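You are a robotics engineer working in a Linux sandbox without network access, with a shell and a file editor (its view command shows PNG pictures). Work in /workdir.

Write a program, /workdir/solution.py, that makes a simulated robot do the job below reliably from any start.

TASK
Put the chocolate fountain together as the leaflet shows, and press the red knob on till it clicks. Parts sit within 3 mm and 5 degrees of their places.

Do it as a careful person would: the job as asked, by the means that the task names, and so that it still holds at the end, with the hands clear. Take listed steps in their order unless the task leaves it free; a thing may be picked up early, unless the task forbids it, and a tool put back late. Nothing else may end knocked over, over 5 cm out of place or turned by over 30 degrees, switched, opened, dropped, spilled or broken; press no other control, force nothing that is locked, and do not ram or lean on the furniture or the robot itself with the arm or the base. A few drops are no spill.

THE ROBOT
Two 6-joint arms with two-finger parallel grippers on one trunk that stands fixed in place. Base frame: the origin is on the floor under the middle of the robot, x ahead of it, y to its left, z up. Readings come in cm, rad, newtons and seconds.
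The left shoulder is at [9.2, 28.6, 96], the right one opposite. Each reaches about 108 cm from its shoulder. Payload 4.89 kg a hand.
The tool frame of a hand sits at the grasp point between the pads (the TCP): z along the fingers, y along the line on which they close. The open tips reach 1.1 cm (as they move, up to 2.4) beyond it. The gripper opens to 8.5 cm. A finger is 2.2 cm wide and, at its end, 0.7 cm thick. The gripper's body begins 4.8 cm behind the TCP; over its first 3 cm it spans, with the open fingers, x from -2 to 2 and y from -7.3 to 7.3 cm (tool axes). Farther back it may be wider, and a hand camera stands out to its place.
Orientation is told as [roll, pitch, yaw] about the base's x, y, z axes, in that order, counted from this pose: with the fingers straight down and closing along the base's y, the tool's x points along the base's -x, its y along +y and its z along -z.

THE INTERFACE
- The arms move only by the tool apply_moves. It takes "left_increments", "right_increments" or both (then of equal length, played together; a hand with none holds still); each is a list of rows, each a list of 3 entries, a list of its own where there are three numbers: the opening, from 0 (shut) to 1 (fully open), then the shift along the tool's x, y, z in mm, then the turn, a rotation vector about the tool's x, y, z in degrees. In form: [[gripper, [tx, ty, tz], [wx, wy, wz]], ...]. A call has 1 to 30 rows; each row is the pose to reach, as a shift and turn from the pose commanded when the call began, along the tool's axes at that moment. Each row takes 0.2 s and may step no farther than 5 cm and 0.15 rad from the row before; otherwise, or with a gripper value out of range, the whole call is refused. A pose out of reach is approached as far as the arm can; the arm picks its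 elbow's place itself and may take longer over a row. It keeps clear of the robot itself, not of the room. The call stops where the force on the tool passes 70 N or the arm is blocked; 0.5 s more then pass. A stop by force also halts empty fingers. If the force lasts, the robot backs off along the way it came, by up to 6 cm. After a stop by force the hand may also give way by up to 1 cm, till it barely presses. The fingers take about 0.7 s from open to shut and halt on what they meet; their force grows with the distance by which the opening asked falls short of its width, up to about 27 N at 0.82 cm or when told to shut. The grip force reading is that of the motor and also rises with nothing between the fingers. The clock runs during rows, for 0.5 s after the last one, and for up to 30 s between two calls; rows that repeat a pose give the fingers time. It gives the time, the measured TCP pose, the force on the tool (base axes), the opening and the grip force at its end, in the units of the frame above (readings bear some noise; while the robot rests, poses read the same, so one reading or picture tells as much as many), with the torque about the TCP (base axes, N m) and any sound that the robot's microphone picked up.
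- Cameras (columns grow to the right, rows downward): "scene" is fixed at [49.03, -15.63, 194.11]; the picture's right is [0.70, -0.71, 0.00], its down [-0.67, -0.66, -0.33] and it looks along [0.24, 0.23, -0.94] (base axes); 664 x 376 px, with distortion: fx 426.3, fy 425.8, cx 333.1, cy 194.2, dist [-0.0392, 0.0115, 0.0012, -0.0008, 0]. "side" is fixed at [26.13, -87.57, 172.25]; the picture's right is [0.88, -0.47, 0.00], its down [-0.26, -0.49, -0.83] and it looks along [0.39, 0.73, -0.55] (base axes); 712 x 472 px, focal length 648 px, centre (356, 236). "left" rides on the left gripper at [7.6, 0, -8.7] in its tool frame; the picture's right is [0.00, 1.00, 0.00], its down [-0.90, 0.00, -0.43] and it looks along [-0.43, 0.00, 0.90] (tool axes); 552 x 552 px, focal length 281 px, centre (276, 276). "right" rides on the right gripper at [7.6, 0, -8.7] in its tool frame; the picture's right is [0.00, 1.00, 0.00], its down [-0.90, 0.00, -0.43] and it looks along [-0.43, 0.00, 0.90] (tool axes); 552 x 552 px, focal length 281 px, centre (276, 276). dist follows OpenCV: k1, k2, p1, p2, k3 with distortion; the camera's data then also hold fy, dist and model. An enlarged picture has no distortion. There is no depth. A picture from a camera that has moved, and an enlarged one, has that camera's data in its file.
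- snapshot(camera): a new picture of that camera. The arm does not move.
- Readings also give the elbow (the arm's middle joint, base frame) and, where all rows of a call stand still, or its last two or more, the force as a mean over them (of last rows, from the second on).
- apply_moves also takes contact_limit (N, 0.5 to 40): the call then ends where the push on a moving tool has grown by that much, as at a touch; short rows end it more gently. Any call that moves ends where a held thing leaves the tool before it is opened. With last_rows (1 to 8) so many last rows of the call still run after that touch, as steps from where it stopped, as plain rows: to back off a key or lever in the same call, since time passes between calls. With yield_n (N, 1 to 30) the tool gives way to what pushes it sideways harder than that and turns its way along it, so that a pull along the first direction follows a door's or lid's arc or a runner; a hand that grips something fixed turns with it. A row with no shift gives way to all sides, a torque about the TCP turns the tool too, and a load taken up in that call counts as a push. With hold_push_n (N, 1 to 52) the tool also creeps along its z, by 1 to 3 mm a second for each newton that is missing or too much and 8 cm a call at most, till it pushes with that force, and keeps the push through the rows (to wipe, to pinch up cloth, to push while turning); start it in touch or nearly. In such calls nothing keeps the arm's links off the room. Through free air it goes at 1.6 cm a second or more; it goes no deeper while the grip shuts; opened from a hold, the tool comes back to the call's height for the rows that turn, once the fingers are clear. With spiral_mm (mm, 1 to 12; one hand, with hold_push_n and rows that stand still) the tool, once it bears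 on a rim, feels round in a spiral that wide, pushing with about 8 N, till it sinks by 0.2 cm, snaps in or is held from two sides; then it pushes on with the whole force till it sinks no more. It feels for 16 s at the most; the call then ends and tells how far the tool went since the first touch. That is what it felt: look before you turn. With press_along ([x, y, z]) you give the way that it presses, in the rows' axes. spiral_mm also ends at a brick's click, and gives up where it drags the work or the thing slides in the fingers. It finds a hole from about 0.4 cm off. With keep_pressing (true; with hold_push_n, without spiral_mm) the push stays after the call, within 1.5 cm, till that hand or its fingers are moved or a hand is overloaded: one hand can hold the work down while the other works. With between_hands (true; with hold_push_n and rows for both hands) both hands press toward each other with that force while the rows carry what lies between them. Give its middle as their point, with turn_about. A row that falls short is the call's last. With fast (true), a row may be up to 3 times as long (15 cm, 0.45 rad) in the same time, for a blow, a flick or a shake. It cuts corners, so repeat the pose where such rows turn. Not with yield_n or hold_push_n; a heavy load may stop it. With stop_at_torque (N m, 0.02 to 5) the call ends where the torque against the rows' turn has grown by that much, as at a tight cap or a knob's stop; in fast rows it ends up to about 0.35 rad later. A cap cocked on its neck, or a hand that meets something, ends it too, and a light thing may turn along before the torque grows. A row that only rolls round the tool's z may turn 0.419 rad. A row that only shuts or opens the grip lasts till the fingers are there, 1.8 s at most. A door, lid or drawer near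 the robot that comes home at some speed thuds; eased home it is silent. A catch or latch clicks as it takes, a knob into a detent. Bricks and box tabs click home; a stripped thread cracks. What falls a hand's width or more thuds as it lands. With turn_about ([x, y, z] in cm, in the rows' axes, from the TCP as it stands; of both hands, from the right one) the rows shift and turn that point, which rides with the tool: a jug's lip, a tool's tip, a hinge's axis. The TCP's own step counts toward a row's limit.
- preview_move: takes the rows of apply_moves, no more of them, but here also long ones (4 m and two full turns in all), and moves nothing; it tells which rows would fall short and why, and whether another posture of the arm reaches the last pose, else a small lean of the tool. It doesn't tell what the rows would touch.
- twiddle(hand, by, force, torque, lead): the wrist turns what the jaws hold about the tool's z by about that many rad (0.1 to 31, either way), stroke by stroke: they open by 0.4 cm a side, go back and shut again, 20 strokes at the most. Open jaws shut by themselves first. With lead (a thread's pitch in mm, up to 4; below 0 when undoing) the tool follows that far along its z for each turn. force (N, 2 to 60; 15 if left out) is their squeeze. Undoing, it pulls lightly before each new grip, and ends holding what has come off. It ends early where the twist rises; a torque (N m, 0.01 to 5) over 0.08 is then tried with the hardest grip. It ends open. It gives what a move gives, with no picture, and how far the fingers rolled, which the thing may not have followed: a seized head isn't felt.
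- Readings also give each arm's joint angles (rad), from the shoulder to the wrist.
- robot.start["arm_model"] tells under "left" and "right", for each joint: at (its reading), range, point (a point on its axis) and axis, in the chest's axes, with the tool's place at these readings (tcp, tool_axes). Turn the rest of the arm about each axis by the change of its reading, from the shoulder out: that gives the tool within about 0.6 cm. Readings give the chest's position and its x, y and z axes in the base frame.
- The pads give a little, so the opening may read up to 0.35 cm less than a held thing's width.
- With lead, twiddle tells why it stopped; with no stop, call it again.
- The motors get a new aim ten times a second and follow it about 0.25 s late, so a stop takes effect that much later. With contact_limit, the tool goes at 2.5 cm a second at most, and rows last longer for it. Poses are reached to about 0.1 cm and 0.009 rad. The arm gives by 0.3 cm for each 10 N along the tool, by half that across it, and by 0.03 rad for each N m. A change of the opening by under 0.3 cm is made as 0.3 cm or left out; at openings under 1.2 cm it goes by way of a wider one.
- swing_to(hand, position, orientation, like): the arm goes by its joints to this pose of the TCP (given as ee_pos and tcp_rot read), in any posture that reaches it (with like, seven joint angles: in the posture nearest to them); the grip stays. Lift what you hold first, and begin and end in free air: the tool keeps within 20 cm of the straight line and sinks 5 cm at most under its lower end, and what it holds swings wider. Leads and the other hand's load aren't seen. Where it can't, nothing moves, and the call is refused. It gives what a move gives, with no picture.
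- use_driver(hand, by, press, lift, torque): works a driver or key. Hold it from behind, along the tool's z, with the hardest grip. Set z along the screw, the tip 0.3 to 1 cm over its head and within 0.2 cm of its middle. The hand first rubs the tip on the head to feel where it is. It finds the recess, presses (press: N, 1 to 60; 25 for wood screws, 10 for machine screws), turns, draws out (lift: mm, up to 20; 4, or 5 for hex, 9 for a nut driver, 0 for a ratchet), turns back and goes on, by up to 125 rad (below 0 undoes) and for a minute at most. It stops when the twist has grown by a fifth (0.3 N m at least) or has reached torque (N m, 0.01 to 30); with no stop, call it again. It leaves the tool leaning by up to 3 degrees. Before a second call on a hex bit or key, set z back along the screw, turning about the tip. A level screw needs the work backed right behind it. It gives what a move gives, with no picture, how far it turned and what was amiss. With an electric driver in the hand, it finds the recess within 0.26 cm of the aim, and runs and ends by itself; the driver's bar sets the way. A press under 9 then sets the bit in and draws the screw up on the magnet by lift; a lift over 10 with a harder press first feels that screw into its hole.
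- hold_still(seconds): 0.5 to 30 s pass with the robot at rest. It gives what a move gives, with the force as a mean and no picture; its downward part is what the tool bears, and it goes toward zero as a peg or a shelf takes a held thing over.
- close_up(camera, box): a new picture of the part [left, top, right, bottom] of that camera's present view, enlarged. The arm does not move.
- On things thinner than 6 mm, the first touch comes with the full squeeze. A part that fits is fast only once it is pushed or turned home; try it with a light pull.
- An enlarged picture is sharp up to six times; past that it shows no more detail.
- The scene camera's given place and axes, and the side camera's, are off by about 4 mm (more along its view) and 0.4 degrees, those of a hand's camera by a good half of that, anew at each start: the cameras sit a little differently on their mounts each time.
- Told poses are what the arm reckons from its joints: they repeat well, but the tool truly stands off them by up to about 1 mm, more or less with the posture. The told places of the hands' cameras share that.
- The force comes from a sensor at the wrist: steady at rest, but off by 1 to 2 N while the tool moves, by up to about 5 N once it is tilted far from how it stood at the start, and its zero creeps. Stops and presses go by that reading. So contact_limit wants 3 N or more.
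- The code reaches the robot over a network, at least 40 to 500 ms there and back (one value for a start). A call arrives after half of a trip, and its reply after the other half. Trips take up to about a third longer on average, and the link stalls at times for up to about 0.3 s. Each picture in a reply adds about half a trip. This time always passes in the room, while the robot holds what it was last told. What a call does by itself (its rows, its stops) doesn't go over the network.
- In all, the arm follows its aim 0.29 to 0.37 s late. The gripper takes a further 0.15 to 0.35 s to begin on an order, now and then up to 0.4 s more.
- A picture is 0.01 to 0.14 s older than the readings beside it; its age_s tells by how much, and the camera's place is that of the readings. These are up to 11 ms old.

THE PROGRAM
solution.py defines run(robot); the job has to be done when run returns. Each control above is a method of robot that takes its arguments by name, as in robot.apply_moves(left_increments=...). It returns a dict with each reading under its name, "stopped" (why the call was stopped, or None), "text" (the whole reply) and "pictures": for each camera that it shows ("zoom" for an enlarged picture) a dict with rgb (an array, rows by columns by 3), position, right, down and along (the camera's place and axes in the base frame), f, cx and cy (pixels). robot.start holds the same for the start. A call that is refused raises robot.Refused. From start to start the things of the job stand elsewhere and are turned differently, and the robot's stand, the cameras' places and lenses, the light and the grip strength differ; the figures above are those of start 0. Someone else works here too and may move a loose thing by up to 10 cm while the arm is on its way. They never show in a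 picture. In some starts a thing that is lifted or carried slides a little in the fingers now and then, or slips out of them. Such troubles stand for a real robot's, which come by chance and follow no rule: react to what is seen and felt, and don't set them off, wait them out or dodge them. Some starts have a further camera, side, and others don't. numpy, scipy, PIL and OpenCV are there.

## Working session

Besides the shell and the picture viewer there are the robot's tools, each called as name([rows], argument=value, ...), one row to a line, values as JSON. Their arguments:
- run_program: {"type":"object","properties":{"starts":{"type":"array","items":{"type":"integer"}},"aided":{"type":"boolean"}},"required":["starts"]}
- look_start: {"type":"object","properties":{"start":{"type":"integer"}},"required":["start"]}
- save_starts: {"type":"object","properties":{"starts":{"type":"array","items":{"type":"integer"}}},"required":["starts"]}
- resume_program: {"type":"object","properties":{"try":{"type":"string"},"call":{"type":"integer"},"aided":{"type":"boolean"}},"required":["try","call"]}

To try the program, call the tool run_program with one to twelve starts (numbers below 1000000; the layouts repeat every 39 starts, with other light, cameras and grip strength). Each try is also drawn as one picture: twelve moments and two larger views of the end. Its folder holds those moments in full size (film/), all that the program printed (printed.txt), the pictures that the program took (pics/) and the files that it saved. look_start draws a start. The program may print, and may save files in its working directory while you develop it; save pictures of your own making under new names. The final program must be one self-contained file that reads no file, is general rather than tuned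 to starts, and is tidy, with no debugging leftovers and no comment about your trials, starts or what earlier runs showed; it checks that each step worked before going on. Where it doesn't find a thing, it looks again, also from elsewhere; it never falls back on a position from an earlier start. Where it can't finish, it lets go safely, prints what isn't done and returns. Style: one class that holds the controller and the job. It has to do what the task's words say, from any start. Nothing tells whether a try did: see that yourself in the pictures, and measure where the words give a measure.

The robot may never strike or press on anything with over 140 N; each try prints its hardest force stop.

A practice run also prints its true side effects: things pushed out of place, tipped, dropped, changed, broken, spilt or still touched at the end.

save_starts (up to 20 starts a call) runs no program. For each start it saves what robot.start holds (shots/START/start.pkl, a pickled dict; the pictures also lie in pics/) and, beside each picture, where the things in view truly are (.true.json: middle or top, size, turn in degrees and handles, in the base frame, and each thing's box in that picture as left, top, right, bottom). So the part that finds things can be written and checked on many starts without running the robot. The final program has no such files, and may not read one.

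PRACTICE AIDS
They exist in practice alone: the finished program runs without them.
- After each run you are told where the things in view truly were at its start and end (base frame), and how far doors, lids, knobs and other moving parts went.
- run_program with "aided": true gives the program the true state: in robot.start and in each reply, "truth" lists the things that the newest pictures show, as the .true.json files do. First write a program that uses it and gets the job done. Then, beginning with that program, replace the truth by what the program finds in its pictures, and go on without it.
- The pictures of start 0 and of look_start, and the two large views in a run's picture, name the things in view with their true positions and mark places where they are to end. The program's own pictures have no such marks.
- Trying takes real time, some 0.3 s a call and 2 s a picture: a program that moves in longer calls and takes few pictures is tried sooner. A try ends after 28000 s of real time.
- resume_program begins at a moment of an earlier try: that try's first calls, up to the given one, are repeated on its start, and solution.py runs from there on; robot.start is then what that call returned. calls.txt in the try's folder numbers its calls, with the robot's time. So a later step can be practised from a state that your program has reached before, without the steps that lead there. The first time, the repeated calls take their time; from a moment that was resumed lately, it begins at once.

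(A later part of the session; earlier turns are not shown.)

```bash
cd /workdir && ls -la . src dev runs | head -100 && wc -l src/*.py && cat src/a_head.py src/b_geom.py
```

```text
.:
total 116
drwxr-xr-x  9 agent agent  4096 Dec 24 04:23 .
drwxr-xr-x 22 root  root   4096 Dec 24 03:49 ..
drwxr-xr-x  2 agent agent  4096 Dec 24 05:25 __pycache__
drwxr-xr-x  2 agent agent  4096 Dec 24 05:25 dev
drwxr-xr-x  2 agent agent  4096 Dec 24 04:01 pics
drwxr-xr-x 31 agent agent  4096 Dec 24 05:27 runs
drwxr-xr-x 22 agent agent  4096 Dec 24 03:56 shots
-rw-r--r--  1 agent agent 80773 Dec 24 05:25 solution.py
drwxr-xr-x  2 agent agent  4096 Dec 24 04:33 src
drwxr-xr-x  3 agent agent  4096 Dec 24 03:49 start0

dev:
total 61740
drwxr-xr-x 2 agent agent     4096 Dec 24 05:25 .
drwxr-xr-x 9 agent agent     4096 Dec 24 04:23 ..
-rw-r--r-- 1 agent agent        0 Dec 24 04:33 KEEP
-rw-r--r-- 1 agent agent       39 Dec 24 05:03 RESUME
-rw-r--r-- 1 agent agent     2723 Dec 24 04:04 base.py
-rw-r--r-- 1 agent agent     1736 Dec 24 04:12 cal.pkl
-rw-r--r-- 1 agent agent     3651 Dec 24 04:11 cal.py
-rw-r--r-- 1 agent agent      800 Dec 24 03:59 e1.py
-rw-r--r-- 1 agent agent     1506 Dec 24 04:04 e2.py
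-rw-r--r-- 1 agent agent      599 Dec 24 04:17 e3.py
-rw-r--r-- 1 agent agent      871 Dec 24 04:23 e4.py
-rw-r--r-- 1 agent agent 63110534 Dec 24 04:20 fits.pkl
-rw-r--r-- 1 agent agent      920 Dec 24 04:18 grid.py
-rw-r--r-- 1 agent agent     2251 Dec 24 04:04 kin.py
-rw-r--r-- 1 agent agent     1249 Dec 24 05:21 lib.py
-rw-r--r-- 1 agent agent      503 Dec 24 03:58 ls.py
-rwxr-xr-x 1 agent agent      159 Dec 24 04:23 mk.sh
-rw-r--r-- 1 agent agent      620 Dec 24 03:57 mont.py
-rw-r--r-- 1 agent agent      401 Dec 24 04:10 prof.py
-rw-r--r-- 1 agent agent     2825 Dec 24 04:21 refine.py
-rw-r--r-- 1 agent agent     1600 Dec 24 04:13 rz.py
-rwxr-xr-x 1 agent agent      219 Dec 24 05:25 sum.sh
-rw-r--r-- 1 agent agent      319 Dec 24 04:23 t1.py
-rw-r--r-- 1 agent agent     1070 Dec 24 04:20 t2.py
-rw-r--r-- 1 agent agent      913 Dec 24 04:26 t3.py
-rw-r--r-- 1 agent agent     6038 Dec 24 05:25 w.py
-rw-r--r-- 1 agent agent      891 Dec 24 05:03 x1.py
-rw-r--r-- 1 agent agent     1837 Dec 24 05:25 x2.py

runs:
total 124
drwxr-xr-x 31 agent agent 4096 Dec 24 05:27 .
drwxr-xr-x  9 agent agent 4096 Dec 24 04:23 ..
drwxr-xr-x  4 agent agent 4096 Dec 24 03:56 002_start0
drwxr-xr-x  4 agent agent 4096 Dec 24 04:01 003_start16
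drwxr-xr-x  4 agent agent 4096 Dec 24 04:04 004_start19
drwxr-xr-x  4 agent agent 4096 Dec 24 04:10 005_start19
drwxr-xr-x  4 agent agent 4096 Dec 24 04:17 006_start16
drwxr-xr-x  4 agent agent 4096 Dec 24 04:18 007_start16
drwxr-xr-x  4 agent agent 4096 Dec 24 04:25 008_start10
drwxr-xr-x  4 agent agent 4096 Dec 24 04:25 008_start11
drwxr-xr-x  4 agent agent 4096 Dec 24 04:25 008_start12
drwxr-xr-x  4 agent agent 4096 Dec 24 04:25 008_start14
drwxr-xr-x  4 agent agent 4096 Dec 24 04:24 008_start2
drwxr-xr-x  4 agent agent 4096 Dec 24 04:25 008_start3
drwxr-xr-x  4 agent agent 4096 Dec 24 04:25 008_start5
drwxr-xr-x  4 agent agent 4096 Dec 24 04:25 008_start6
drwxr-xr-x  5 agent agent 4096 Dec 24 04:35 009_start0
drwxr-xr-x  4 agent agent 4096 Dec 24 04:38 010_start0
drwxr-xr-x  5 agent agent 4096 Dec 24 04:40 011_start0
drwxr-xr-x  5 agent agent 4096 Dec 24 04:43 012_start0
drwxr-xr-x  5 agent agent 4096 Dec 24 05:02 013_start0
drwxr-xr-x  5 agent agent 4096 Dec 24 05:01 013_start15
drwxr-xr-x  5 agent agent 4096 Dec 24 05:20 014_start0
drwxr-xr-x  5 agent agent 4096 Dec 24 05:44 015_start1
drwxr-xr-x  4 agent agent 4096 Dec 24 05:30 015_start12
drwxr-xr-x  5 agent agent 4096 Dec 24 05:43 015_start13
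drwxr-xr-x  5 agent agent 4096 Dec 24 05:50 015_start14
drwxr-xr-x  5 agent agent 4096 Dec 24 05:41 015_start2
drwxr-xr-x  4 agent agent 4096 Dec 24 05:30 015_start3
drwxr-xr-x  5 agent agent 4096 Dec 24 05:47 015_start6
drwxr-xr-x  5 agent agent 4096 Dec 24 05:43 015_start9

src:
total 92
drwxr-xr-x 2 agent agent  4096 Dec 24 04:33 .
drwxr-xr-x 9 agent agent  4096 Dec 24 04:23 ..
-rw-r--r-- 1 agent agent  5471 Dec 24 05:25 a_head.py
-rw-r--r-- 1 agent agent  4706 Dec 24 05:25 b_geom.py
-rw-r--r-- 1 agent agent 15735 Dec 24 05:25 c_vision.py
-rw-r--r-- 1 agent agent  7144 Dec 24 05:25 c_z_survey.py
-rw-r--r-- 1 agent agent  6369 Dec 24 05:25 d_arm.py
-rw-r--r-- 1 agent agent 13015 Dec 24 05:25 e_class.py
-rw-r--r-- 1 agent agent 20456 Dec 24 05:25 f_job.py
  104 src/a_head.py
  119 src/b_geom.py
  292 src/c_vision.py
  125 src/c_z_survey.py
  112 src/d_arm.py
  246 src/e_class.py
  376 src/f_job.py
 1374 total
"""Assemble the chocolate fountain as its leaflet shows.

Every part is a body of revolution. It is found by matching the edges of its
known profile in the pictures, carried on paths that are checked against a
model of the worktop, lined up with the fountain by the camera of the hand
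that holds it, and lowered by touch. Lengths are in cm, angles in rad unless
a name or a comment says otherwise. A pose is a pair (position, rotation); a
part's pose is the middle of its foot, with z along its axis.
"""
import functools
import itertools

import cv2
import numpy as np
from scipy import ndimage
from scipy.optimize import least_squares, linear_sum_assignment
from scipy.spatial.transform import Rotation

UP = np.array([0.0, 0.0, 1.0])
FINGERS_DOWN = np.diag([-1.0, 1.0, -1.0])
HANDS = ("left", "right")
FULL_OPENING = 8.5
BOARD_SIZE = (31.0, 78.0)
BOARD_THICKNESS = 1.4
BOARD_HEIGHT = 91.4
CELL = 0.04


def tier_shape(bore, skirt):
    """A collar of the given bore on a skirt of the given radius."""
    wall = bore + 0.32
    return dict(
        outline=[(skirt - 0.3, 0), (skirt, 0), (skirt - 0.15, 0.4), (skirt - 0.5, 0.85),
                 (wall + 0.08, 1.78), (wall, 1.9), (wall, 3), (bore, 3), (bore, 1.5),
                 (skirt - 0.65, 0.55)],
        rims=[(bore, 3, 2), (wall, 3, 2), (bore, 1.5, 1), (skirt, 0, 0.7), (skirt - 0.3, 0, 0.5)],
        colour="steel", usual=0.75)


# outline: (radius, height) corners, anticlockwise; rims: (radius, height, weight) of sharp edges;
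# usual: the share of its edges that a close view matches when the pose is right.
SHAPES = {
    "base": dict(
        outline=[(0, 0), (6.5, 0), (6.5, 0.4), (7, 0.4), (7, 2.4), (6.6, 3.8), (6, 5), (5.7, 5.2),
                 (0.9, 5.2), (0.9, 5.95), (0.76, 6.2), (0.3, 6.2), (0.3, 8.4), (0.2, 8.6), (0, 8.6)],
        rims=[(7, 0.4, 0.5), (0.76, 6.2, 4), (0.9, 5.2, 2), (0.2, 8.6, 4)],
        colour="red", usual=0.68),
    "basin": dict(
        outline=[(0.94, 0), (5.5, 0), (8.44, 2.83), (7.93, 2.84), (5.3, 0.3), (2.84, 0.3), (2.84, 2.5),
                 (2.62, 2.55), (2.44, 2.3), (2.44, 0.3), (0.94, 0.3)],
        rims=[(8.44, 2.83, 1), (7.93, 2.84, 1), (0.94, 0.3, 3), (2.83, 2.49, 1)],
        colour="steel", usual=0.78),
    "auger": dict(
        outline=[(0.34, 0), (0.65, 0), (0.65, 2.4), (0.5, 2.4), (0.5, 12.65), (0.63, 12.65), (0.63, 14.5),
                 (0.55, 14.6), (0.3, 14.6), (0.3, 15.45), (0.2, 15.6), (0, 15.6), (0, 2.4), (0.34, 2.4)],
        rims=[(0.65, 0, 3), (0.63, 12.65, 1), (0.55, 14.6, 2), (0.2, 15.6, 2)],
        flight=dict(radius=1.3, start=0.6, pitch=2.28, turns=5, thickness=0.16),
        colour="white", usual=0.66),
    "tower": dict(
        outline=[(1.44, 0), (2.4, 0), (2.4, 4.13), (2.2, 4.13), (2.2, 7.13), (2, 7.13), (2, 10.02), (1.8, 10.02),
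                 (1.8, 13), (1.44, 13)],
        rims=[(1.44, 13, 2), (1.8, 12.95, 2), (2, 10.02, 1), (1.8, 10.02, 1), (2.2, 7.13, 1), (2, 7.13, 1),
              (2.4, 4.13, 1), (2.2, 4.13, 1), (2.4, 0, 1), (1.44, 0, 0.5)],
        colour="steel", usual=0.6),
    "large tier": tier_shape(2.24, 6.2),
    "medium tier": tier_shape(2.04, 5.0),
    "small tier": tier_shape(1.84, 3.9),
    "crown cup": dict(
        outline=[(1.84, 0), (2.2, 0), (2.2, 1), (2.74, 1.4), (2.8, 1.6), (2.8, 2.4), (2.6, 2.4), (2.55, 1.65),
                 (1.44, 1.2), (1.44, 1), (1.84, 1)],
        rims=[(2.8, 2.4, 2), (2.6, 2.4, 2), (1.44, 1.2, 2), (1.44, 1, 0.5), (2.2, 0, 0.7), (1.84, 0, 0.7)],
        colour="steel", usual=0.8),
    "knob": dict(
        outline=[(0.32, 0), (0.9, 0), (0.9, 0.95), (0.85, 1), (1, 1.25), (1, 1.7), (0.6, 1.97), (0, 2), (0, 1),
                 (0.32, 1)],
        rims=[(1, 1.7, 2), (0.9, 0, 1), (0.32, 0, 1)],
        colour="red", usual=0.8),
}

# The leaflet's steps, in order. on: the part that takes it. seat, gates, clear: heights of its foot over that
# part's foot when it is home, where a close fit begins, and when it is free of the fountain. bore: height in it
# of the edge that enters first. band, floor, width: where it is gripped. tilts: of the tool, the best first.
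STEPS = {
    "basin": dict(on="base", seat=5.2, gates=(6.2,), clear=8.6, bore=0, band=1.5, floor=0.6, width=5.68,
                  tilts=(0, -12, 12, -24, 24, -34, 34)),
    "auger": dict(on="base", seat=6.2, gates=(8.6,), clear=8.6, bore=0, band=13.6, floor=12.25, width=1.26,
                  tilts=(-45, -38, -52, -30)),
    "tower": dict(on="basin", seat=0.4, gates=(13.1, 2.55), clear=16.6, bore=0, band=11.5, floor=10.2, width=3.6,
                  tilts=(-45, -52, -38, -60)),
    "large tier": dict(on="tower", seat=2.8, gates=(5.8,), clear=16.2, bore=1.4, band=2.5, floor=1.85, width=5.12,
                       tilts=(60, 55, 66)),
    "medium tier": dict(on="tower", seat=5.8, gates=(8.6,), clear=16.2, bore=1.4, band=2.5, floor=1.85, width=4.72,
                        tilts=(55, 60, 48, 66)),
    "small tier": dict(on="tower", seat=8.6, gates=(11.6,), clear=16.2, bore=1.4, band=2.5, floor=1.85, width=4.32,
                       tilts=(50, 56, 42, 62)),
    "crown cup": dict(on="tower", seat=12.2, gates=(13.0,), clear=16.2, bore=0, band=2.0, floor=0.45, width=5.6,
                      tilts=(42, 50, 32, 58, 20)),
    "knob": dict(on="auger", seat=14.8, gates=(15.6,), clear=15.6, bore=0, band=1.5, floor=0.3, width=2.0,
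                 tilts=(0, -15, 15, -30, 30, -45, 45)),
}
PAD = 1.1
SIDE_TILTS = (-45, -52, -60, 45, 52, 60, -70, 70, -82, 82)


# ---------------------------------------------------------------- geometry

def turn(vector):
    """Rotation matrix of a rotation vector."""
    return cv2.Rodrigues(np.asarray(vector, float))[0]


def turn_vector(matrix):
    """Rotation vector of a rotation matrix."""
    return Rotation.from_matrix(matrix).as_rotvec()


def unit(vectors):
    vectors = np.asarray(vectors, float)
    return vectors / np.maximum(np.linalg.norm(vectors, axis=-1, keepdims=True), 1e-9)


def swing(source, target):
    """Shortest rotation that takes one direction to another."""
    axis = np.cross(source, target)
    angle = np.arctan2(np.linalg.norm(axis), np.dot(source, target))
    return turn(angle * (unit(axis) if np.linalg.norm(axis) > 1e-9 else np.array([1.0, 0, 0])))


def lean(pose):
    """Angle in degrees between a part's axis and the vertical."""
    return np.degrees(np.arccos(np.clip(pose[1][2, 2], -1, 1)))


def chain(outer, inner):
    return outer[0] + outer[1] @ inner[0], outer[1] @ inner[1]


def inverse(pose):
    return -pose[1].T @ pose[0], pose[1].T


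def shifted(pose, offset):
    return pose[0] + offset, pose[1]


def to_world(pose, points):
    return points @ pose[1].T + pose[0]


def to_local(pose, points):
    return (points - pose[0]) @ pose[1]


def tool_axes(yaw, tilt):
    """Fingers down, tilted (degrees; above 0 the camera's side rises), then turned about the vertical."""
    return turn(np.radians(yaw) * UP) @ turn([0, np.radians(tilt), 0]) @ FINGERS_DOWN


def distance_table(outline):
    """Signed distance to an outline on a grid of (height, radius) with a margin of 2 cm."""
    corners = np.array(outline, float)
    width, height = np.ceil((corners.max(0) + (2, 4)) / CELL).astype(int)
    inside = np.zeros((height, width), np.uint8)
    cv2.fillPoly(inside, [np.round((corners + (0, 2)) / CELL * 16).astype(np.int32)], 1, shift=4)
    cells = ndimage.distance_transform_edt(1 - inside) - np.maximum(ndimage.distance_transform_edt(inside) - 1, 0)
    return cells * CELL


def prepare_shape(shape):
    """Add sizes and distance tables; "hull" also covers what the outline leaves out."""
    shape["radius"], shape["height"] = np.max(shape["outline"], axis=0)
    shape["solid"] = shape["hull"] = distance_table(shape["outline"])
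    flight = shape.get("flight")
    if flight:
        low, high = flight["start"], flight["start"] + flight["turns"] * flight["pitch"]
        shape["radius"] = flight["radius"]
        shape["hull"] = distance_table(shape["outline"][:2] + [(0.65, low), (shape["radius"], low),
                                       (shape["radius"], high), (0.5, high)] + shape["outline"][4:])
    shape["span"] = np.hypot(shape["radius"], shape["height"] / 2)
    shape["least"] = shape["usual"] - 0.17


for _shape in SHAPES.values():
    prepare_shape(_shape)


def table_distance(table, points):
    """Signed distance of points, given in a part's frame, to its surface."""
    col, row = np.hypot(points[..., 0], points[..., 1]) / CELL, (points[..., 2] + 2) / CELL
    near_col, near_row = np.minimum(col, table.shape[1] - 1), np.clip(row, 0, table.shape[0] - 1)
    inner = table[(near_row + 0.5).astype(int), (near_col + 0.5).astype(int)]
    return inner + CELL * np.hypot(col - near_col, row - near_row)


def middle(name, pose):
    return pose[0] + pose[1][:, 2] * SHAPES[name]["height"] / 2


def tip_reach(opening):
    """How far the fingertips stand beyond the TCP."""
    return np.interp(opening, [0, 2, 3.5, 5.1, 7, 8.5], [2.4, 2.4, 2.3, 2.05, 1.6, 1.1])


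@functools.lru_cache(maxsize=None)
def hand_spheres(opening):
    """Rows (x, y, z, radius) that cover the hand, in the tool frame."""
    half, tip = opening / 2, tip_reach(opening)
    side = [(x, half + 0.35, tip - z, 0.37) for x in (-0.8, -0.27, 0.27, 0.8) for z in np.linspace(0.3, 3.5, 7)]
    side += [(x, half + 0.9, tip - z, 0.5) for x in (-0.5, 0.5) for z in (1.1, 1.9, 2.7, 3.5)]
    for share in np.linspace(0, 1, 7):
        y, z = np.array([half + 1, tip - 4.1]) * (1 - share) + np.array([1.27, -7.9]) * share
        side += [(x, y, z, 0.7) for x in (-1.3, 0, 1.3)]
    for share in np.linspace(0, 1, 4):
        y, z = np.array([half + 2.4, tip - 4.8]) * (1 - share) + np.array([6.2, tip - 9.2]) * share
        side += [(x, y, z, 1.0) for x in (-0.6, 0.6)]
    side += [(x, y, z, 1.1) for x in (-0.9, 0.9) for y, z in ((0.6, -5.8), (1.8, -6), (3.3, -8.2))]
    side += [(-4.4, 0.8, z, 1.3) for z in (-9, -11)]
    side = np.array(side)
    centre = [(0, 0, z, 4.0) for z in (-11.5, -14, -16.5, -19, -21.5)]
    centre += [(0, 0, -24.5, 5.0), (8.1, 0, -9.8, 1.9), (5.8, 0, -11.3, 1.0)]
    return np.vstack([side, side * (1, -1, 1, 1), centre])
```

```bash
cd /workdir && cat src/c_vision.py
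```

```text
# ---------------------------------------------------------------- pictures

def make_view(picture):
    """A picture with its gradients and its camera's pose."""
    left, _, right = np.linalg.svd(np.stack([picture[key] for key in ("right", "down", "along")], 1))
    smooth = cv2.GaussianBlur(picture["rgb"].astype(np.float32), (0, 0), 1.0)
    gx, gy = cv2.Sobel(smooth, -1, 1, 0) / 8, cv2.Sobel(smooth, -1, 0, 1) / 8
    return dict(pose=(np.array(picture["position"], float), left @ right), f=picture["f"],
                centre=np.array([picture["cx"], picture["cy"]]) - 0.5, rgb=picture["rgb"], gx=gx, gy=gy,
                grain=0.5 + 2 * float(np.percentile(np.linalg.norm(gx[::3, ::3], axis=-1), 30)),
                spheres=np.zeros((0, 4)), others=[], maps={})


def project(view, points):
    local = to_local(view["pose"], points)
    return view["f"] * local[..., :2] / np.maximum(local[..., 2:], 0.1) + view["centre"]


def rays(view, pixels):
    flat = (np.asarray(pixels, float) - view["centre"]) / view["f"]
    return np.concatenate([flat, np.ones_like(flat[..., :1])], -1) @ view["pose"][1].T


def onto_level(view, pixels, height):
    """Where the lines of sight through pixels meet a level plane."""
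    eye, ways = view["pose"][0], rays(view, pixels)
    return eye + ways * (height - eye[2]) / np.minimum(ways[..., 2:], -1e-3)


def in_picture(view, pixels, border=4):
    return np.all((pixels > border) & (pixels < np.array(view["rgb"].shape[1::-1]) - 1 - border), axis=-1)


def colour_maps(rgb):
    """How red, how white, how like steel and how like the board's wood each pixel is."""
    r, g, b = np.moveaxis(rgb.astype(np.float32) + 4, -1, 0)
    grey = np.clip((b / r - 0.62) / 0.15, 0, 1)
    return dict(red=np.clip((1 - g / r - 0.42) / 0.15, 0, 1) * np.clip((b / g - 0.65) / 0.15, 0, 1) * (r > 45),
                white=grey * np.clip((g - 110) / 50, 0, 1),
                steel=grey * np.clip((g - 45) / 25, 0, 1),
                wood=((b / g < 0.86) & (g / r > 0.66) & (g / r < 1.0) & (r > 80)).astype(np.float32))


def response_maps(view, scale):
    """Maps of edges in eight directions, then of the colours, of the picture shrunk by scale."""
    if scale not in view["maps"]:
        small = cv2.resize(view["rgb"].astype(np.float32), None, fx=1 / scale, fy=1 / scale,
                           interpolation=cv2.INTER_AREA)
        smooth = cv2.GaussianBlur(small, (0, 0), 0.6)
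        gx, gy = cv2.Sobel(smooth, -1, 1, 0) / 8, cv2.Sobel(smooth, -1, 0, 1) / 8
        xx, yy, xy = (gx * gx).sum(-1), (gy * gy).sum(-1), (gx * gy).sum(-1)
        size, angle = np.sqrt(xx + yy), np.arctan2(2 * xy, xx - yy) / 2
        strength = size / (size + 2 + view["grain"] / scale + cv2.GaussianBlur(size, (0, 0), 3) / 2)
        maps = [strength * np.maximum(np.cos(2 * (angle - k * np.pi / 8)), 0) ** 4 for k in range(8)]
        colours = colour_maps(small)
        view["maps"][scale] = np.stack(maps + [colours[key] for key in ("red", "white", "steel")]).astype(np.float32)
    return view["maps"][scale]


# ---------------------------------------------------------------- matching a part to pictures

def ring(radius, height, angles):
    radius, height, angles = np.broadcast_arrays(radius, height, angles)
    return np.stack([radius * np.cos(angles), radius * np.sin(angles), height], -1)


def hidden_by(shape, points, eye, own):
    """Which points (in the shape's frame) the shape hides from an eye."""
    ways = unit(eye - points)
    offset = UP * shape["height"] / 2 - points
    along = np.sum(offset * ways, 1)
    chord = np.sqrt(np.maximum(shape["span"] ** 2 - np.sum(offset ** 2, 1) + along ** 2, 0))
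    first, last = np.maximum(along - chord, 0.1), np.maximum(along + chord, 0.1)
    steps = first[:, None] + (last - first)[:, None] * np.linspace(0, 1, 70) ** (1.6 if own else 1)
    probes = points[:, None] + steps[..., None] * ways[:, None]
    hidden = table_distance(shape["solid" if own else "hull"], probes) < (-0.02 if own else 0.06)
    flight = shape.get("flight")
    if flight and own:
        turns = (probes[..., 2] - flight["start"]) / flight["pitch"]
        phase = turns - np.arctan2(probes[..., 1], probes[..., 0]) / (2 * np.pi)
        off = (phase + 0.5) % 1 - 0.5
        hidden |= ((np.abs(off) < 0.07) & (np.abs(turns - off - flight["turns"] / 2) < flight["turns"] / 2)
                   & (np.hypot(probes[..., 0], probes[..., 1]) < flight["radius"] - 0.05) & (steps > 0.3))
    return hidden.any(1)


def unobstructed(view, points):
    """Which points the camera sees past the hand and past the other parts that it knows of."""
    eye = view["pose"][0]
    free = in_picture(view, project(view, points))
    if len(view["spheres"]):
        ways, offset = unit(points - eye), view["spheres"][:, :3] - eye
        along = ways @ offset.T
        crossing = np.sum(offset ** 2, 1) - along ** 2 < (view["spheres"][:, 3] + 0.05) ** 2
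        free &= ~np.any(crossing & (along > 2) & (along < np.linalg.norm(points - eye, axis=1)[:, None] + 0.2), 1)
    for name, pose in view["others"]:
        if free.any():
            free[free] = ~hidden_by(SHAPES[name], to_local(pose, points[free]), to_local(pose, eye), False)
    return free


def edge_points(name, pose, view, count):
    """About count points on the part's rims and silhouette that face the camera: places, tangents, weights."""
    shape, eye = SHAPES[name], to_local(pose, view["pose"][0])
    flight = shape.get("flight")
    gap = (sum(2 * np.pi * rim[0] for rim in shape["rims"]) + shape["height"] * (4 if flight else 2)) / count
    points, tangents, weights = [], [], []

    def add(places, ways, weight):
        points.append(places)
        tangents.append(np.broadcast_to(ways, places.shape))
        weights.append(np.full(len(places), weight))

    for radius, height, weight in shape["rims"]:
        n = max(int(2 * np.pi * radius / gap), count // 16)
        angles = np.arange(n) * 2 * np.pi / n
        add(ring(radius, height, angles), ring(1, 0, angles + np.pi / 2), weight * 2 * np.pi * radius / n)
    reach, bearing = max(np.hypot(eye[0], eye[1]), 1e-6), np.arctan2(eye[1], eye[0])
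    for (r0, z0), (r1, z1) in zip(shape["outline"], shape["outline"][1:]):
        length = np.hypot(r1 - r0, z1 - z0)
        cosine = (r0 - (r1 - r0) / (z1 - z0) * (z0 - eye[2])) / reach if z1 > z0 else 2
        if abs(cosine) < 0.97 and length > 0.3:
            n = int(length / gap) + 2
            share = (np.arange(n) + 0.5) / n
            for angle in bearing + np.arccos(cosine) * np.array([-1, 1]):
                add(ring(r0 + (r1 - r0) * share, z0 + (z1 - z0) * share, angle),
                    unit(ring(r1 - r0, z1 - z0, angle)), length / n * (2 if max(r0, r1) < 0.95 else 0.7))
    if flight:
        n = int(2 * np.pi * flight["radius"] * flight["turns"] / gap)
        angles = (np.arange(n) + 0.5) / n * 2 * np.pi * flight["turns"]
        rise = flight["pitch"] / (2 * np.pi)
        facing = np.sign(np.cos(angles - bearing)) * np.sign(eye[2] - flight["start"] - rise * angles)
        add(ring(flight["radius"], flight["start"] + rise * angles - facing * flight["thickness"] / 2, angles),
            unit(ring(flight["radius"], rise, angles + np.pi / 2)), gap)
    points, tangents, weights = np.vstack(points), np.vstack(tangents), np.concatenate(weights)
    keep = ~hidden_by(shape, points, eye, True)
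    return to_world(pose, points[keep]), tangents[keep] @ pose[1].T, weights[keep]


def face_points(name, pose, view):
    """Points on the part's surface that show its own colour rather than a reflection of the board."""
    shape, eye = SHAPES[name], to_local(pose, view["pose"][0])
    corners = np.array(shape["outline"] + shape["outline"][:1], float)
    marks = np.concatenate([[0], np.cumsum(np.linalg.norm(np.diff(corners, axis=0), axis=1))])
    at = (np.arange(240) + 0.5) / 240 * marks[-1]
    angles = np.arange(240) * 2.4
    points = ring(np.interp(at, marks, corners[:, 0]), np.interp(at, marks, corners[:, 1]), angles)
    step = np.diff(corners, axis=0)[np.searchsorted(marks, at) - 1]
    normals = unit(ring(step[:, 1], -step[:, 0], angles))
    keep = (np.sum(normals * unit(eye - points), 1) > 0.4) & ~hidden_by(shape, points, eye, True)
    return to_world(pose, points[keep])


def picture_normals(view, points, tangents):
    pixels = project(view, points)
    ways = unit(project(view, points + 0.01 * tangents) - pixels)
    return pixels, np.stack([ways[:, 1], -ways[:, 0]], 1)


def slide_template(name, pose, view, reach, cell):
    """Best match of the part's edges and colour within reach across the view: (score, shift in pixels)."""
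    per_cm = view["f"] / max(to_local(view["pose"], middle(name, pose))[2], 1)
    scale = max(1, int(round(per_cm * cell)))
    maps, half = response_maps(view, scale), int(reach * per_cm / scale) + 1
    points, tangents, weights = edge_points(name, pose, view, 160)
    faces = face_points(name, pose, view)
    keep, faces = unobstructed(view, points), faces[unobstructed(view, faces)]
    if weights[keep].sum() < 0.15 * weights.sum() or keep.sum() < 8:
        return 0.0, np.zeros(2)
    pixels, normals = picture_normals(view, points[keep], tangents[keep])
    bins = np.round(np.arctan2(normals[:, 1], normals[:, 0]) / (np.pi / 8)).astype(int) % 8
    if (scale, half) not in view["maps"]:
        padded = np.pad(maps, ((0, 0), (half, half + 2), (half, half + 2)))
        view["maps"][scale, half] = np.lib.stride_tricks.sliding_window_view(padded, (2 * half + 1,) * 2, (1, 2))
    windows = view["maps"][scale, half]

    def mean_response(layers, places, shares):
        col, row = ((places + 0.5) / scale).astype(int).T
        return np.tensordot((shares / shares.sum()).astype(np.float32), windows[layers, row, col], 1)

    score = mean_response(bins, pixels, weights[keep])
    if len(faces) > 4:
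        colour = SHAPES[name]["colour"]
        share = 0.3 if colour == "steel" else 0.9
        layer = 8 + ("red", "white", "steel").index(colour)
        score *= 1 - share + share * mean_response(layer, project(view, faces), np.ones(len(faces)))
    row, col = np.unravel_index(score.argmax(), score.shape)
    return float(score[row, col]), (np.array([col, row]) - half) * float(scale)


def nearest_edges(view, pixels, normals, reach):
    """Offset along each normal of the most likely edge within reach pixels, and how distinct that edge is."""
    steps = np.linspace(-reach - 1, reach + 1, 2 * int(reach) + 13)
    probes = (pixels[:, None] + steps[:, None] * normals[:, None]).astype(np.float32)
    gx, gy = (cv2.remap(view[key], probes, None, cv2.INTER_LINEAR, borderMode=cv2.BORDER_REPLICATE)
              for key in ("gx", "gy"))
    nx, ny = normals[:, None, :1], normals[:, None, 1:]
    across, along = np.linalg.norm(gx * nx + gy * ny, axis=-1), np.linalg.norm(gx * ny - gy * nx, axis=-1)
    before, here, after = across[:, :-2], across[:, 1:-1], across[:, 2:]
    clear = np.maximum(here - 1.5 * along[:, 1:-1] - view["grain"] / 2, 0)
    distinct = np.where((here > before) & (here >= after), clear / (clear + view["grain"] + here.max(1)[:, None] / 5), 0)
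    best = np.argmax(distinct * np.exp(-0.5 * (steps[1:-1] / reach) ** 2), 1)
    before, here, after, distinct = (a[np.arange(len(best)), best] for a in (before, here, after, distinct))
    refinement = np.clip(0.5 * (before - after) / np.minimum(before - 2 * here + after, -1e-6), -0.5, 0.5)
    return steps[1:-1][best] + refinement * (steps[1] - steps[0]), distinct


def edge_equations(name, pose, view, reach):
    """Linear equations for a small shift and turn of the part about its middle that puts it on the edges seen.

    Returns the rows, the offsets in pixels, their weights, the share of the edges in sight that are matched
    and the share of its edges that are in sight.
    """
    points, tangents, weights = edge_points(name, pose, view, 420)
    keep = unobstructed(view, points)
    if keep.sum() < 10:
        return np.zeros((0, 6)), np.zeros(0), np.zeros(0), 0.0, 0.0
    in_sight = weights[keep].sum() / weights.sum()
    points, tangents, weights = points[keep], tangents[keep], weights[keep] / weights[keep].sum()
    pixels, normals = picture_normals(view, points, tangents)
    offsets, distinct = nearest_edges(view, pixels, normals, reach)
    local = to_local(view["pose"], points)
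    pull = np.column_stack([normals, -np.sum(normals * local[:, :2], 1) / local[:, 2]]) * view["f"] / local[:, 2:]
    pull = pull @ view["pose"][1].T
    rows = np.hstack([pull, np.cross(points - middle(name, pose), pull)])
    tolerance = max(1.2, 0.022 * view["f"] / np.median(local[:, 2]))
    matched = np.sum(weights * np.minimum(2 * distinct, 1) * (np.abs(offsets) < tolerance))
    return rows, offsets, 150 * weights * distinct / (1 + (3 * offsets / reach) ** 2) ** 2, matched, in_sight


def nudged(name, pose, change):
    centre, rotation = middle(name, pose), turn(change[3:])
    return centre + change[:3] + rotation @ (pose[0] - centre), rotation @ pose[1]


def fit_pose(name, pose, views, slack, reach=0.2):
    """Pull a pose onto the edges in the views; slack is how far it may give (3 shifts, 3 turns).

    Returns the pose, the share of matched edges and the share of edges in sight.
    """
    prior, total, matched, in_sight = np.diag(1 / np.square(slack)), np.zeros(6), [], []
    for share in (1, 1, 0.7, 0.5, 0.35, 0.25, 0.18, 0.18, 0.18):
        matrix, vector, matched, in_sight = prior.copy(), -prior @ total, [], []
        for view in views:
            per_cm = view["f"] / max(to_local(view["pose"], middle(name, pose))[2], 1)
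            rows, offsets, weights, good, seen = edge_equations(name, pose, view, max(2, share * reach * per_cm))
            matrix += rows.T @ (rows * weights[:, None])
            vector += rows.T @ (weights * offsets)
            matched.append(good)
            in_sight.append(seen)
        change = np.linalg.solve(matrix, vector)
        pose, total = nudged(name, pose, change), total + change
    return pose, float(np.dot(matched, in_sight) / max(sum(in_sight), 1e-9)), max(in_sight)


def match_pose(name, pose, view, reach, cell, level):
    """Slide a pose across the view, on its level or square to the line of sight, to its best match."""
    score, shift = slide_template(name, pose, view, reach, cell)
    centre = middle(name, pose)
    pixel = project(view, centre) + shift
    if level:
        return score, shifted(pose, onto_level(view, pixel, centre[2]) - centre)
    eye = view["pose"][0]
    return score, shifted(pose, eye + unit(rays(view, pixel)) * np.linalg.norm(centre - eye) - centre)


def locate(name, trials, view, reach, give, level=True):
    """Of some trial poses, the one that best fits the view when slid within reach and turned by about give.

    Returns the pose and the share of its edges that are matched.
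    """
    slid = sorted((match_pose(name, pose, view, reach, 0.06 + 0.01 * reach, level) for pose in trials),
                  key=lambda item: -item[0])
    slack = (0.2, 0.2, 0.2, give, give, give + 0.3 * (name == "auger"))
    best = (trials[0], 0.0)
    for _, pose in slid[:2 + len(trials) // 6][:8]:
        if give > 0.05:
            pose = fit_pose(name, pose, [view], slack, 0.45)[0]
        pose, matched, in_sight = fit_pose(name, pose, [view], slack)
        if matched > best[1] and in_sight > 0.12:
            best = (pose, matched)
        if matched > 0.85:
            break
    return best


def spun(name, pose):
    """The pose, and for the auger also its turns about its own axis."""
    spins = np.arange(12) * np.pi / 6 if name == "auger" else [0.0]
    return [(pose[0], pose[1] @ turn(spin * UP)) for spin in spins]
```

```bash
cd /workdir && cat src/c_z_survey.py src/d_arm.py
```

```text
# ---------------------------------------------------------------- finding things

def find_board(views):
    """Pose of the middle of the board's top (x points away from the robot), or None."""
    step, best = 0.25, (0.45, None)
    inner, outer = ((np.array(BOARD_SIZE[::-1]) + 2 * margin) / step for margin in (0, 3))
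    inner, outer = (tuple(int(v) // 2 * 2 + 1 for v in size) for size in (inner, outer))
    grid = np.stack(np.meshgrid(np.arange(25, 115, step), np.arange(-75, 75, step), [0], indexing="ij"), -1)[:, :, 0]
    woods = [colour_maps(cv2.blur(view["rgb"], (3, 3)))["wood"] for view in views]
    for yaw in np.radians([0, 1, -1, 2, -2, 4, -4, 6, -6, 9, -9, 12, -12]):
        points = to_world((UP * BOARD_HEIGHT, turn(yaw * UP)), grid)
        wood, seen = np.zeros((2,) + grid.shape[:2], np.float32)
        for view, mask in zip(views, woods):
            pixels = project(view, points).astype(np.float32)
            wood += cv2.remap(mask, pixels, None, cv2.INTER_LINEAR) * in_picture(view, pixels, 0)
            seen += in_picture(view, pixels, 0)
        vote = np.where(seen > 0, wood / np.maximum(seen, 1) - 0.3, 0).astype(np.float32)
        within, around = (cv2.boxFilter(vote, -1, size, normalize=False, borderType=cv2.BORDER_CONSTANT)
                          for size in (inner, outer))
        score = (2 * within - around) / np.prod(inner) - 0.01 * bool(yaw)
        if score.max() > best[0]:
            best = score.max(), (points[np.unravel_index(score.argmax(), score.shape)], turn(yaw * UP))
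    return best[1]


def resting_pose(name, axis, point, floor, spin=0.0):
    """The part with its axis along a direction, its middle over a point, and touching a level floor."""
    shape, axes = SHAPES[name], swing(UP, unit(axis)) @ turn(spin * UP)
    corners = np.array(shape["outline"], float)
    if "flight" in shape:
        corners = np.vstack([corners, [(shape["radius"], 2), (shape["radius"], 11)]])
    lowest = np.min(corners[:, 1] * axes[2, 2] - corners[:, 0] * np.hypot(axes[0, 2], axes[1, 2]))
    foot = point - axes[:, 2] * shape["height"] / 2
    return np.array([foot[0], foot[1], floor - lowest]), axes


def ways_to_rest(name, point, board, upright):
    """Poses in which a part may be found over a point: standing, or else tipped, lying or upside down."""
    beyond = np.abs(to_local(board, point)[:2]) - np.array(BOARD_SIZE) / 2
    floors = [board[0][2]] * bool(beyond.max() < 5) + [board[0][2] - BOARD_THICKNESS] * bool(beyond.max() > -5)
    spins = np.arange(6) * np.pi / 3 if name == "auger" else [0]
    if upright:
        return [resting_pose(name, UP, point, floors[0], spin) for spin in spins]
    leans = {"auger": [90], "tower": [89], "knob": [87], "crown cup": [15, 31, 112]}.get(name, [8, 16, 28])
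    headings = {"auger": 48, "tower": 24, "knob": 12}.get(name, 8)
    poses = [resting_pose(name, -UP, point, floors[0]), resting_pose(name, UP, point, floors[-1])]
    for angle, heading, spin in itertools.product(np.radians(leans), np.arange(headings) * 2 * np.pi / headings, spins[::2]):
        if angle > 1 or len(floors) == 2 or beyond.max() > 0:
            axis = ring(np.sin(angle), np.cos(angle), heading)
            poses.append(resting_pose(name, axis, point, floors[0] if angle > 1 else floors[-1], spin))
    return poses


def near_board(board, point):
    local = to_local(board, point)
    return -BOARD_SIZE[0] / 2 - 7 < local[0] < BOARD_SIZE[0] / 2 + 1.5 and abs(local[1]) < BOARD_SIZE[1] / 2 + 13


def find_part(name, views, board, upright):
    """Where the part may be on or beside the board: (share of matched edges, pose), best first."""
    trials = []
    for x, y in itertools.product((-16, -4, 8, 14), np.arange(-48, 49, 12)):
        point = to_world(board, np.array([x, y, 0]))
        offsets = [np.abs(project(view, point) / view["rgb"].shape[1::-1] - 0.5).max() for view in views]
        if min(offsets) < 0.6:
            view = views[int(np.argmin(offsets))]
            for pose in ways_to_rest(name, point, board, upright):
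                trials.append((*match_pose(name, pose, view, 8, 0.17, True), view))
    found = []
    for _, pose, view in sorted(trials, key=lambda trial: -trial[0])[:5 if upright and name != "auger" else 14]:
        score, pose = match_pose(name, pose, view, 1, 0.1, True)
        give = 0.003 if upright else 0.08
        pose, matched, in_sight = fit_pose(name, pose, [view], (0.3, 0.3, 0.1, give, give, give + (name == "auger")))
        if near_board(board, middle(name, pose)) and in_sight > 0.4:
            found.append((np.sqrt(matched * slide_template(name, pose, view, 0.1, 0.1)[0]), pose))
    return sorted(found, key=lambda item: -item[0])


def share_out(found):
    """From each part's possible places, one each, so that no two share a place and the sum of the scores is best."""
    sites, offers = [], {}
    for name, options in found.items():
        for score, pose in options:
            spot = middle(name, pose)[:2]
            near = [k for k, site in enumerate(sites) if np.linalg.norm(site - spot) < 2.8] + [len(sites)]
            if near[0] == len(sites):
                sites.append(spot)
            offers.setdefault((name, near[0]), (score, pose))
    names = list(found)
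    scores = np.array([[offers.get((name, k), (0,))[0] for k in range(len(sites) + 1)] for name in names])
    pairs = zip(*linear_sum_assignment(scores, maximize=True))
    return {names[row]: offers[names[row], col] for row, col in pairs if scores[row, col] > 0.2}


def solve_mount(name, sightings):
    """How a hand's camera sits off its told place, from views of one part and the poses that they gave.

    Returns that error (a pose in the camera's axes), the part's pose and how far the views disagree.
    """
    seen = [chain(inverse(view["pose"]), (middle(name, pose), pose[1])) for view, pose in sightings]
    last = sightings[-1][1]
    flat = lean(last) < 3

    def misfits(guess):
        error, centre, axis = (guess[:3], turn(guess[3:6])), guess[6:9], unit([guess[9], guess[10], 1])
        rows = []
        for (view, _), local in zip(sightings, seen):
            position, axes = chain(chain(view["pose"], error), local)
            sight = unit(centre - view["pose"][0])
            offset = position - centre
            rows += [(offset - 0.5 * sight * (offset @ sight)) / 0.03, (axes[:, 2] - axis) / 0.008]
        return rows

    def residuals(guess):
        floor = (guess[8] - SHAPES[name]["height"] / 2 - BOARD_HEIGHT) / 0.08
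        standing = np.array([floor, guess[9] / 0.002, guess[10] / 0.002]) * (flat and abs(last[0][2] - BOARD_HEIGHT) < 1)
        return np.concatenate(misfits(guess) + [guess[:6] / (0.25, 0.25, 0.5, 0.005, 0.005, 0.005), standing])

    first = np.concatenate([np.zeros(6), middle(name, last), last[1][:2, 2] / last[1][2, 2]])
    best = least_squares(residuals, first, loss="soft_l1", x_scale="jac").x
    axes = swing(UP, unit([best[9], best[10], 1]))
    spread = 0.03 * np.linalg.norm(misfits(best)[::2], axis=1).max()
    return (best[:3], turn(best[3:6])), (best[6:9] - axes[:, 2] * SHAPES[name]["height"] / 2, axes), spread


# ---------------------------------------------------------------- arms and paths

def arm_geometry(start, hand):
    """Link lengths and joint ranges of an arm; the left one is treated as the right one's mirror image."""
    model = start["arm_model"][hand]
    point, axis = np.array(model["point"]), np.array(model["axis"])
    across = unit(axis[1])
    upper, fore = (np.linalg.norm(np.cross(point[b] - point[a], across)) for a, b in ((1, 3), (3, 4)))
    limits = np.array(model["range"])[[0, 1, 3, 4, 5, 6]] + (0.08, -0.08)
    limits[2:5] = (0.3, 2.6), (0.4, 4.1), (0.3, 2.45)
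    mirror = np.array([1, -1 if hand == "left" else 1, 1])
    return dict(mirror=mirror, root=(point[0] + start["chest position"]) * mirror, upper=upper, fore=fore,
                offset=abs((point[5] - point[0]) @ across), wrist=abs((point[6] - point[5]) @ axis[5]),
                hand=(model["tcp"] - point[5]) @ model["tool_axes"][2], limits=limits)


def joints_for(arm, pose):
    """Joint angles, elbow up, that put the tool at a pose; None if that isn't comfortably in reach."""
    axes = pose[1] * arm["mirror"][:, None] * arm["mirror"]
    centre = pose[0] * arm["mirror"] - arm["hand"] * axes[:, 2] - arm["root"]
    pan = np.arctan2(centre[1], centre[0]) - np.arcsin(min(arm["offset"] / np.hypot(centre[0], centre[1]), 1))
    ahead, across = np.array([np.cos(pan), np.sin(pan), 0]), np.array([-np.sin(pan), np.cos(pan), 0])
    link = unit(np.cross(axes[:, 2], across))
    out, high = (centre - arm["wrist"] * link) @ ahead, centre[2] - arm["wrist"] * link[2]
    cosine = (out ** 2 + high ** 2 - arm["upper"] ** 2 - arm["fore"] ** 2) / (2 * arm["upper"] * arm["fore"])
    elbow = np.arccos(np.clip(cosine, -1, 1))
    lift = np.arctan2(out, high) - np.arctan2(arm["fore"] * np.sin(elbow), arm["upper"] + arm["fore"] * cosine)
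    joints = np.array([pan, lift, elbow, (lift + elbow + np.pi / 2 - np.arctan2(link @ ahead, link[2])) % (2 * np.pi),
                       np.arccos(np.clip(axes[:, 2] @ across, -1, 1)),
                       np.arctan2(axes[:, 1] @ link, -axes[:, 0] @ link)])
    return joints if np.all((joints > arm["limits"][:, 0]) & (joints < arm["limits"][:, 1])) else None


def arm_at(arm, joints):
    """The tool's pose at these joint angles, and spheres that cover the forearm and wrist."""
    pan, lift, elbow, pitch, bend, roll = joints
    ahead, across = np.array([np.cos(pan), np.sin(pan), 0]), np.array([-np.sin(pan), np.cos(pan), 0])
    upper, fore, link = (np.sin(a) * ahead + np.cos(a) * UP
                         for a in (lift, lift + elbow, lift + elbow + np.pi / 2 - pitch))
    end = arm["root"] + arm["upper"] * upper + arm["fore"] * fore
    wrist = end + arm["offset"] * across
    z = np.cos(bend) * across + np.sin(bend) * np.cross(across, link)
    x = -np.cos(roll) * link - np.sin(roll) * np.cross(z, link)
    centres = ([end - fore * back for back in (0, 6, 12, 20, 28)] + [end + across * k for k in (-2, 5, 9)]
               + [wrist + link * k for k in (-2, 2, 6)])
    axes = np.stack([x, np.cross(z, x), z], 1) * arm["mirror"][:, None] * arm["mirror"]
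    return (((wrist + arm["wrist"] * link + arm["hand"] * z) * arm["mirror"], axes),
            np.column_stack([np.array(centres) * arm["mirror"], np.full(len(centres), 4.9)]))


def sample_leg(pose_at, step):
    """Poses along a curve, eased at both ends, at most step cm and a proportionate turn apart."""
    probes = [pose_at(share) for share in np.linspace(0, 1, 9)]
    pace = max(max(np.linalg.norm(b[0] - a[0]) / step, np.linalg.norm(turn_vector(b[1] @ a[1].T)) / (0.03 * step))
               for a, b in zip(probes, probes[1:]))
    speeds = np.concatenate([[0.35, 0.7], np.ones(max(int(np.ceil(8 * pace - 1.9)), 0)), [0.6, 0.25]])
    return [pose_at(share) for share in np.cumsum(speeds) / speeds.sum()]


def straight_leg(start, goal, step=4.0, laps=0):
    """A straight line on which the tool turns about the vertical and changes its tilt evenly."""
    first, last = (np.arctan2(-pose[1][0, 1], pose[1][1, 1]) for pose in (start, goal))
    sweep = (last - first + np.pi) % (2 * np.pi) - np.pi + 2 * np.pi * laps
    tilted = turn(-first * UP) @ start[1]
    change = turn_vector(turn(-last * UP) @ goal[1] @ tilted.T)
    return sample_leg(lambda share: (start[0] + share * (goal[0] - start[0]),
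                                     turn((first + share * sweep) * UP) @ turn(share * change) @ tilted), step)


def joint_leg(arm, start, goal):
    """The path on which every joint turns evenly; None if an end is out of reach."""
    first, last = joints_for(arm, start), joints_for(arm, goal)
    if first is None or last is None:
        return None
    return sample_leg(lambda share: arm_at(arm, first + share * (last - first))[0], 4.0)


@functools.lru_cache(maxsize=None)
def part_spheres(name):
    """Small spheres on a part's outer surface, in its own frame."""
    shape = SHAPES[name]
    corners = np.array([corner for corner in shape["outline"] if corner[0] > 0.3 * shape["radius"]])
    if "flight" in shape:
        corners = np.vstack([corners, [(shape["radius"], z) for z in np.arange(0.6, 12.5, 1.5)]])
    points = ring(corners[:, :1], corners[:, 1:], np.arange(16) * np.pi / 8).reshape(-1, 3)
    return np.column_stack([points, np.full(len(points), 0.1)])


def placed(pose, spheres):
    return np.column_stack([to_world(pose, spheres[:, :3]), spheres[:, 3]])


def grip_pose(name, pose, yaw, tilt, shallow=0.0):
    """The tool's pose with the pads round the part's grip band; yaw and tilt count from the part's axis."""
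    step, angle = STEPS[name], np.radians(tilt)
    height = max(step["band"], step["floor"] + PAD * (abs(np.cos(angle)) + abs(np.sin(angle))))
    axes = swing(UP, pose[1][:, 2]) @ tool_axes(yaw, tilt)
    return to_world(pose, height * UP) - axes[:, 2] * (tip_reach(step["width"]) - PAD + shallow), axes


def backed_off(pose, distance):
    """A tool pose drawn back, half along the fingers and half upward."""
    return shifted(pose, distance * unit(UP - pose[1][:, 2]))


def carrying(grip, foot, yaw):
    """The tool's pose that has a gripped part upright with its foot at a point, the tool turned to a yaw (degrees)."""
    axes = swing(grip[1][:, 2], UP)
    axes = turn((np.radians(yaw) - np.arctan2(-axes[0, 1], axes[1, 1])) * UP) @ axes
    return foot - axes @ grip[0], axes
```

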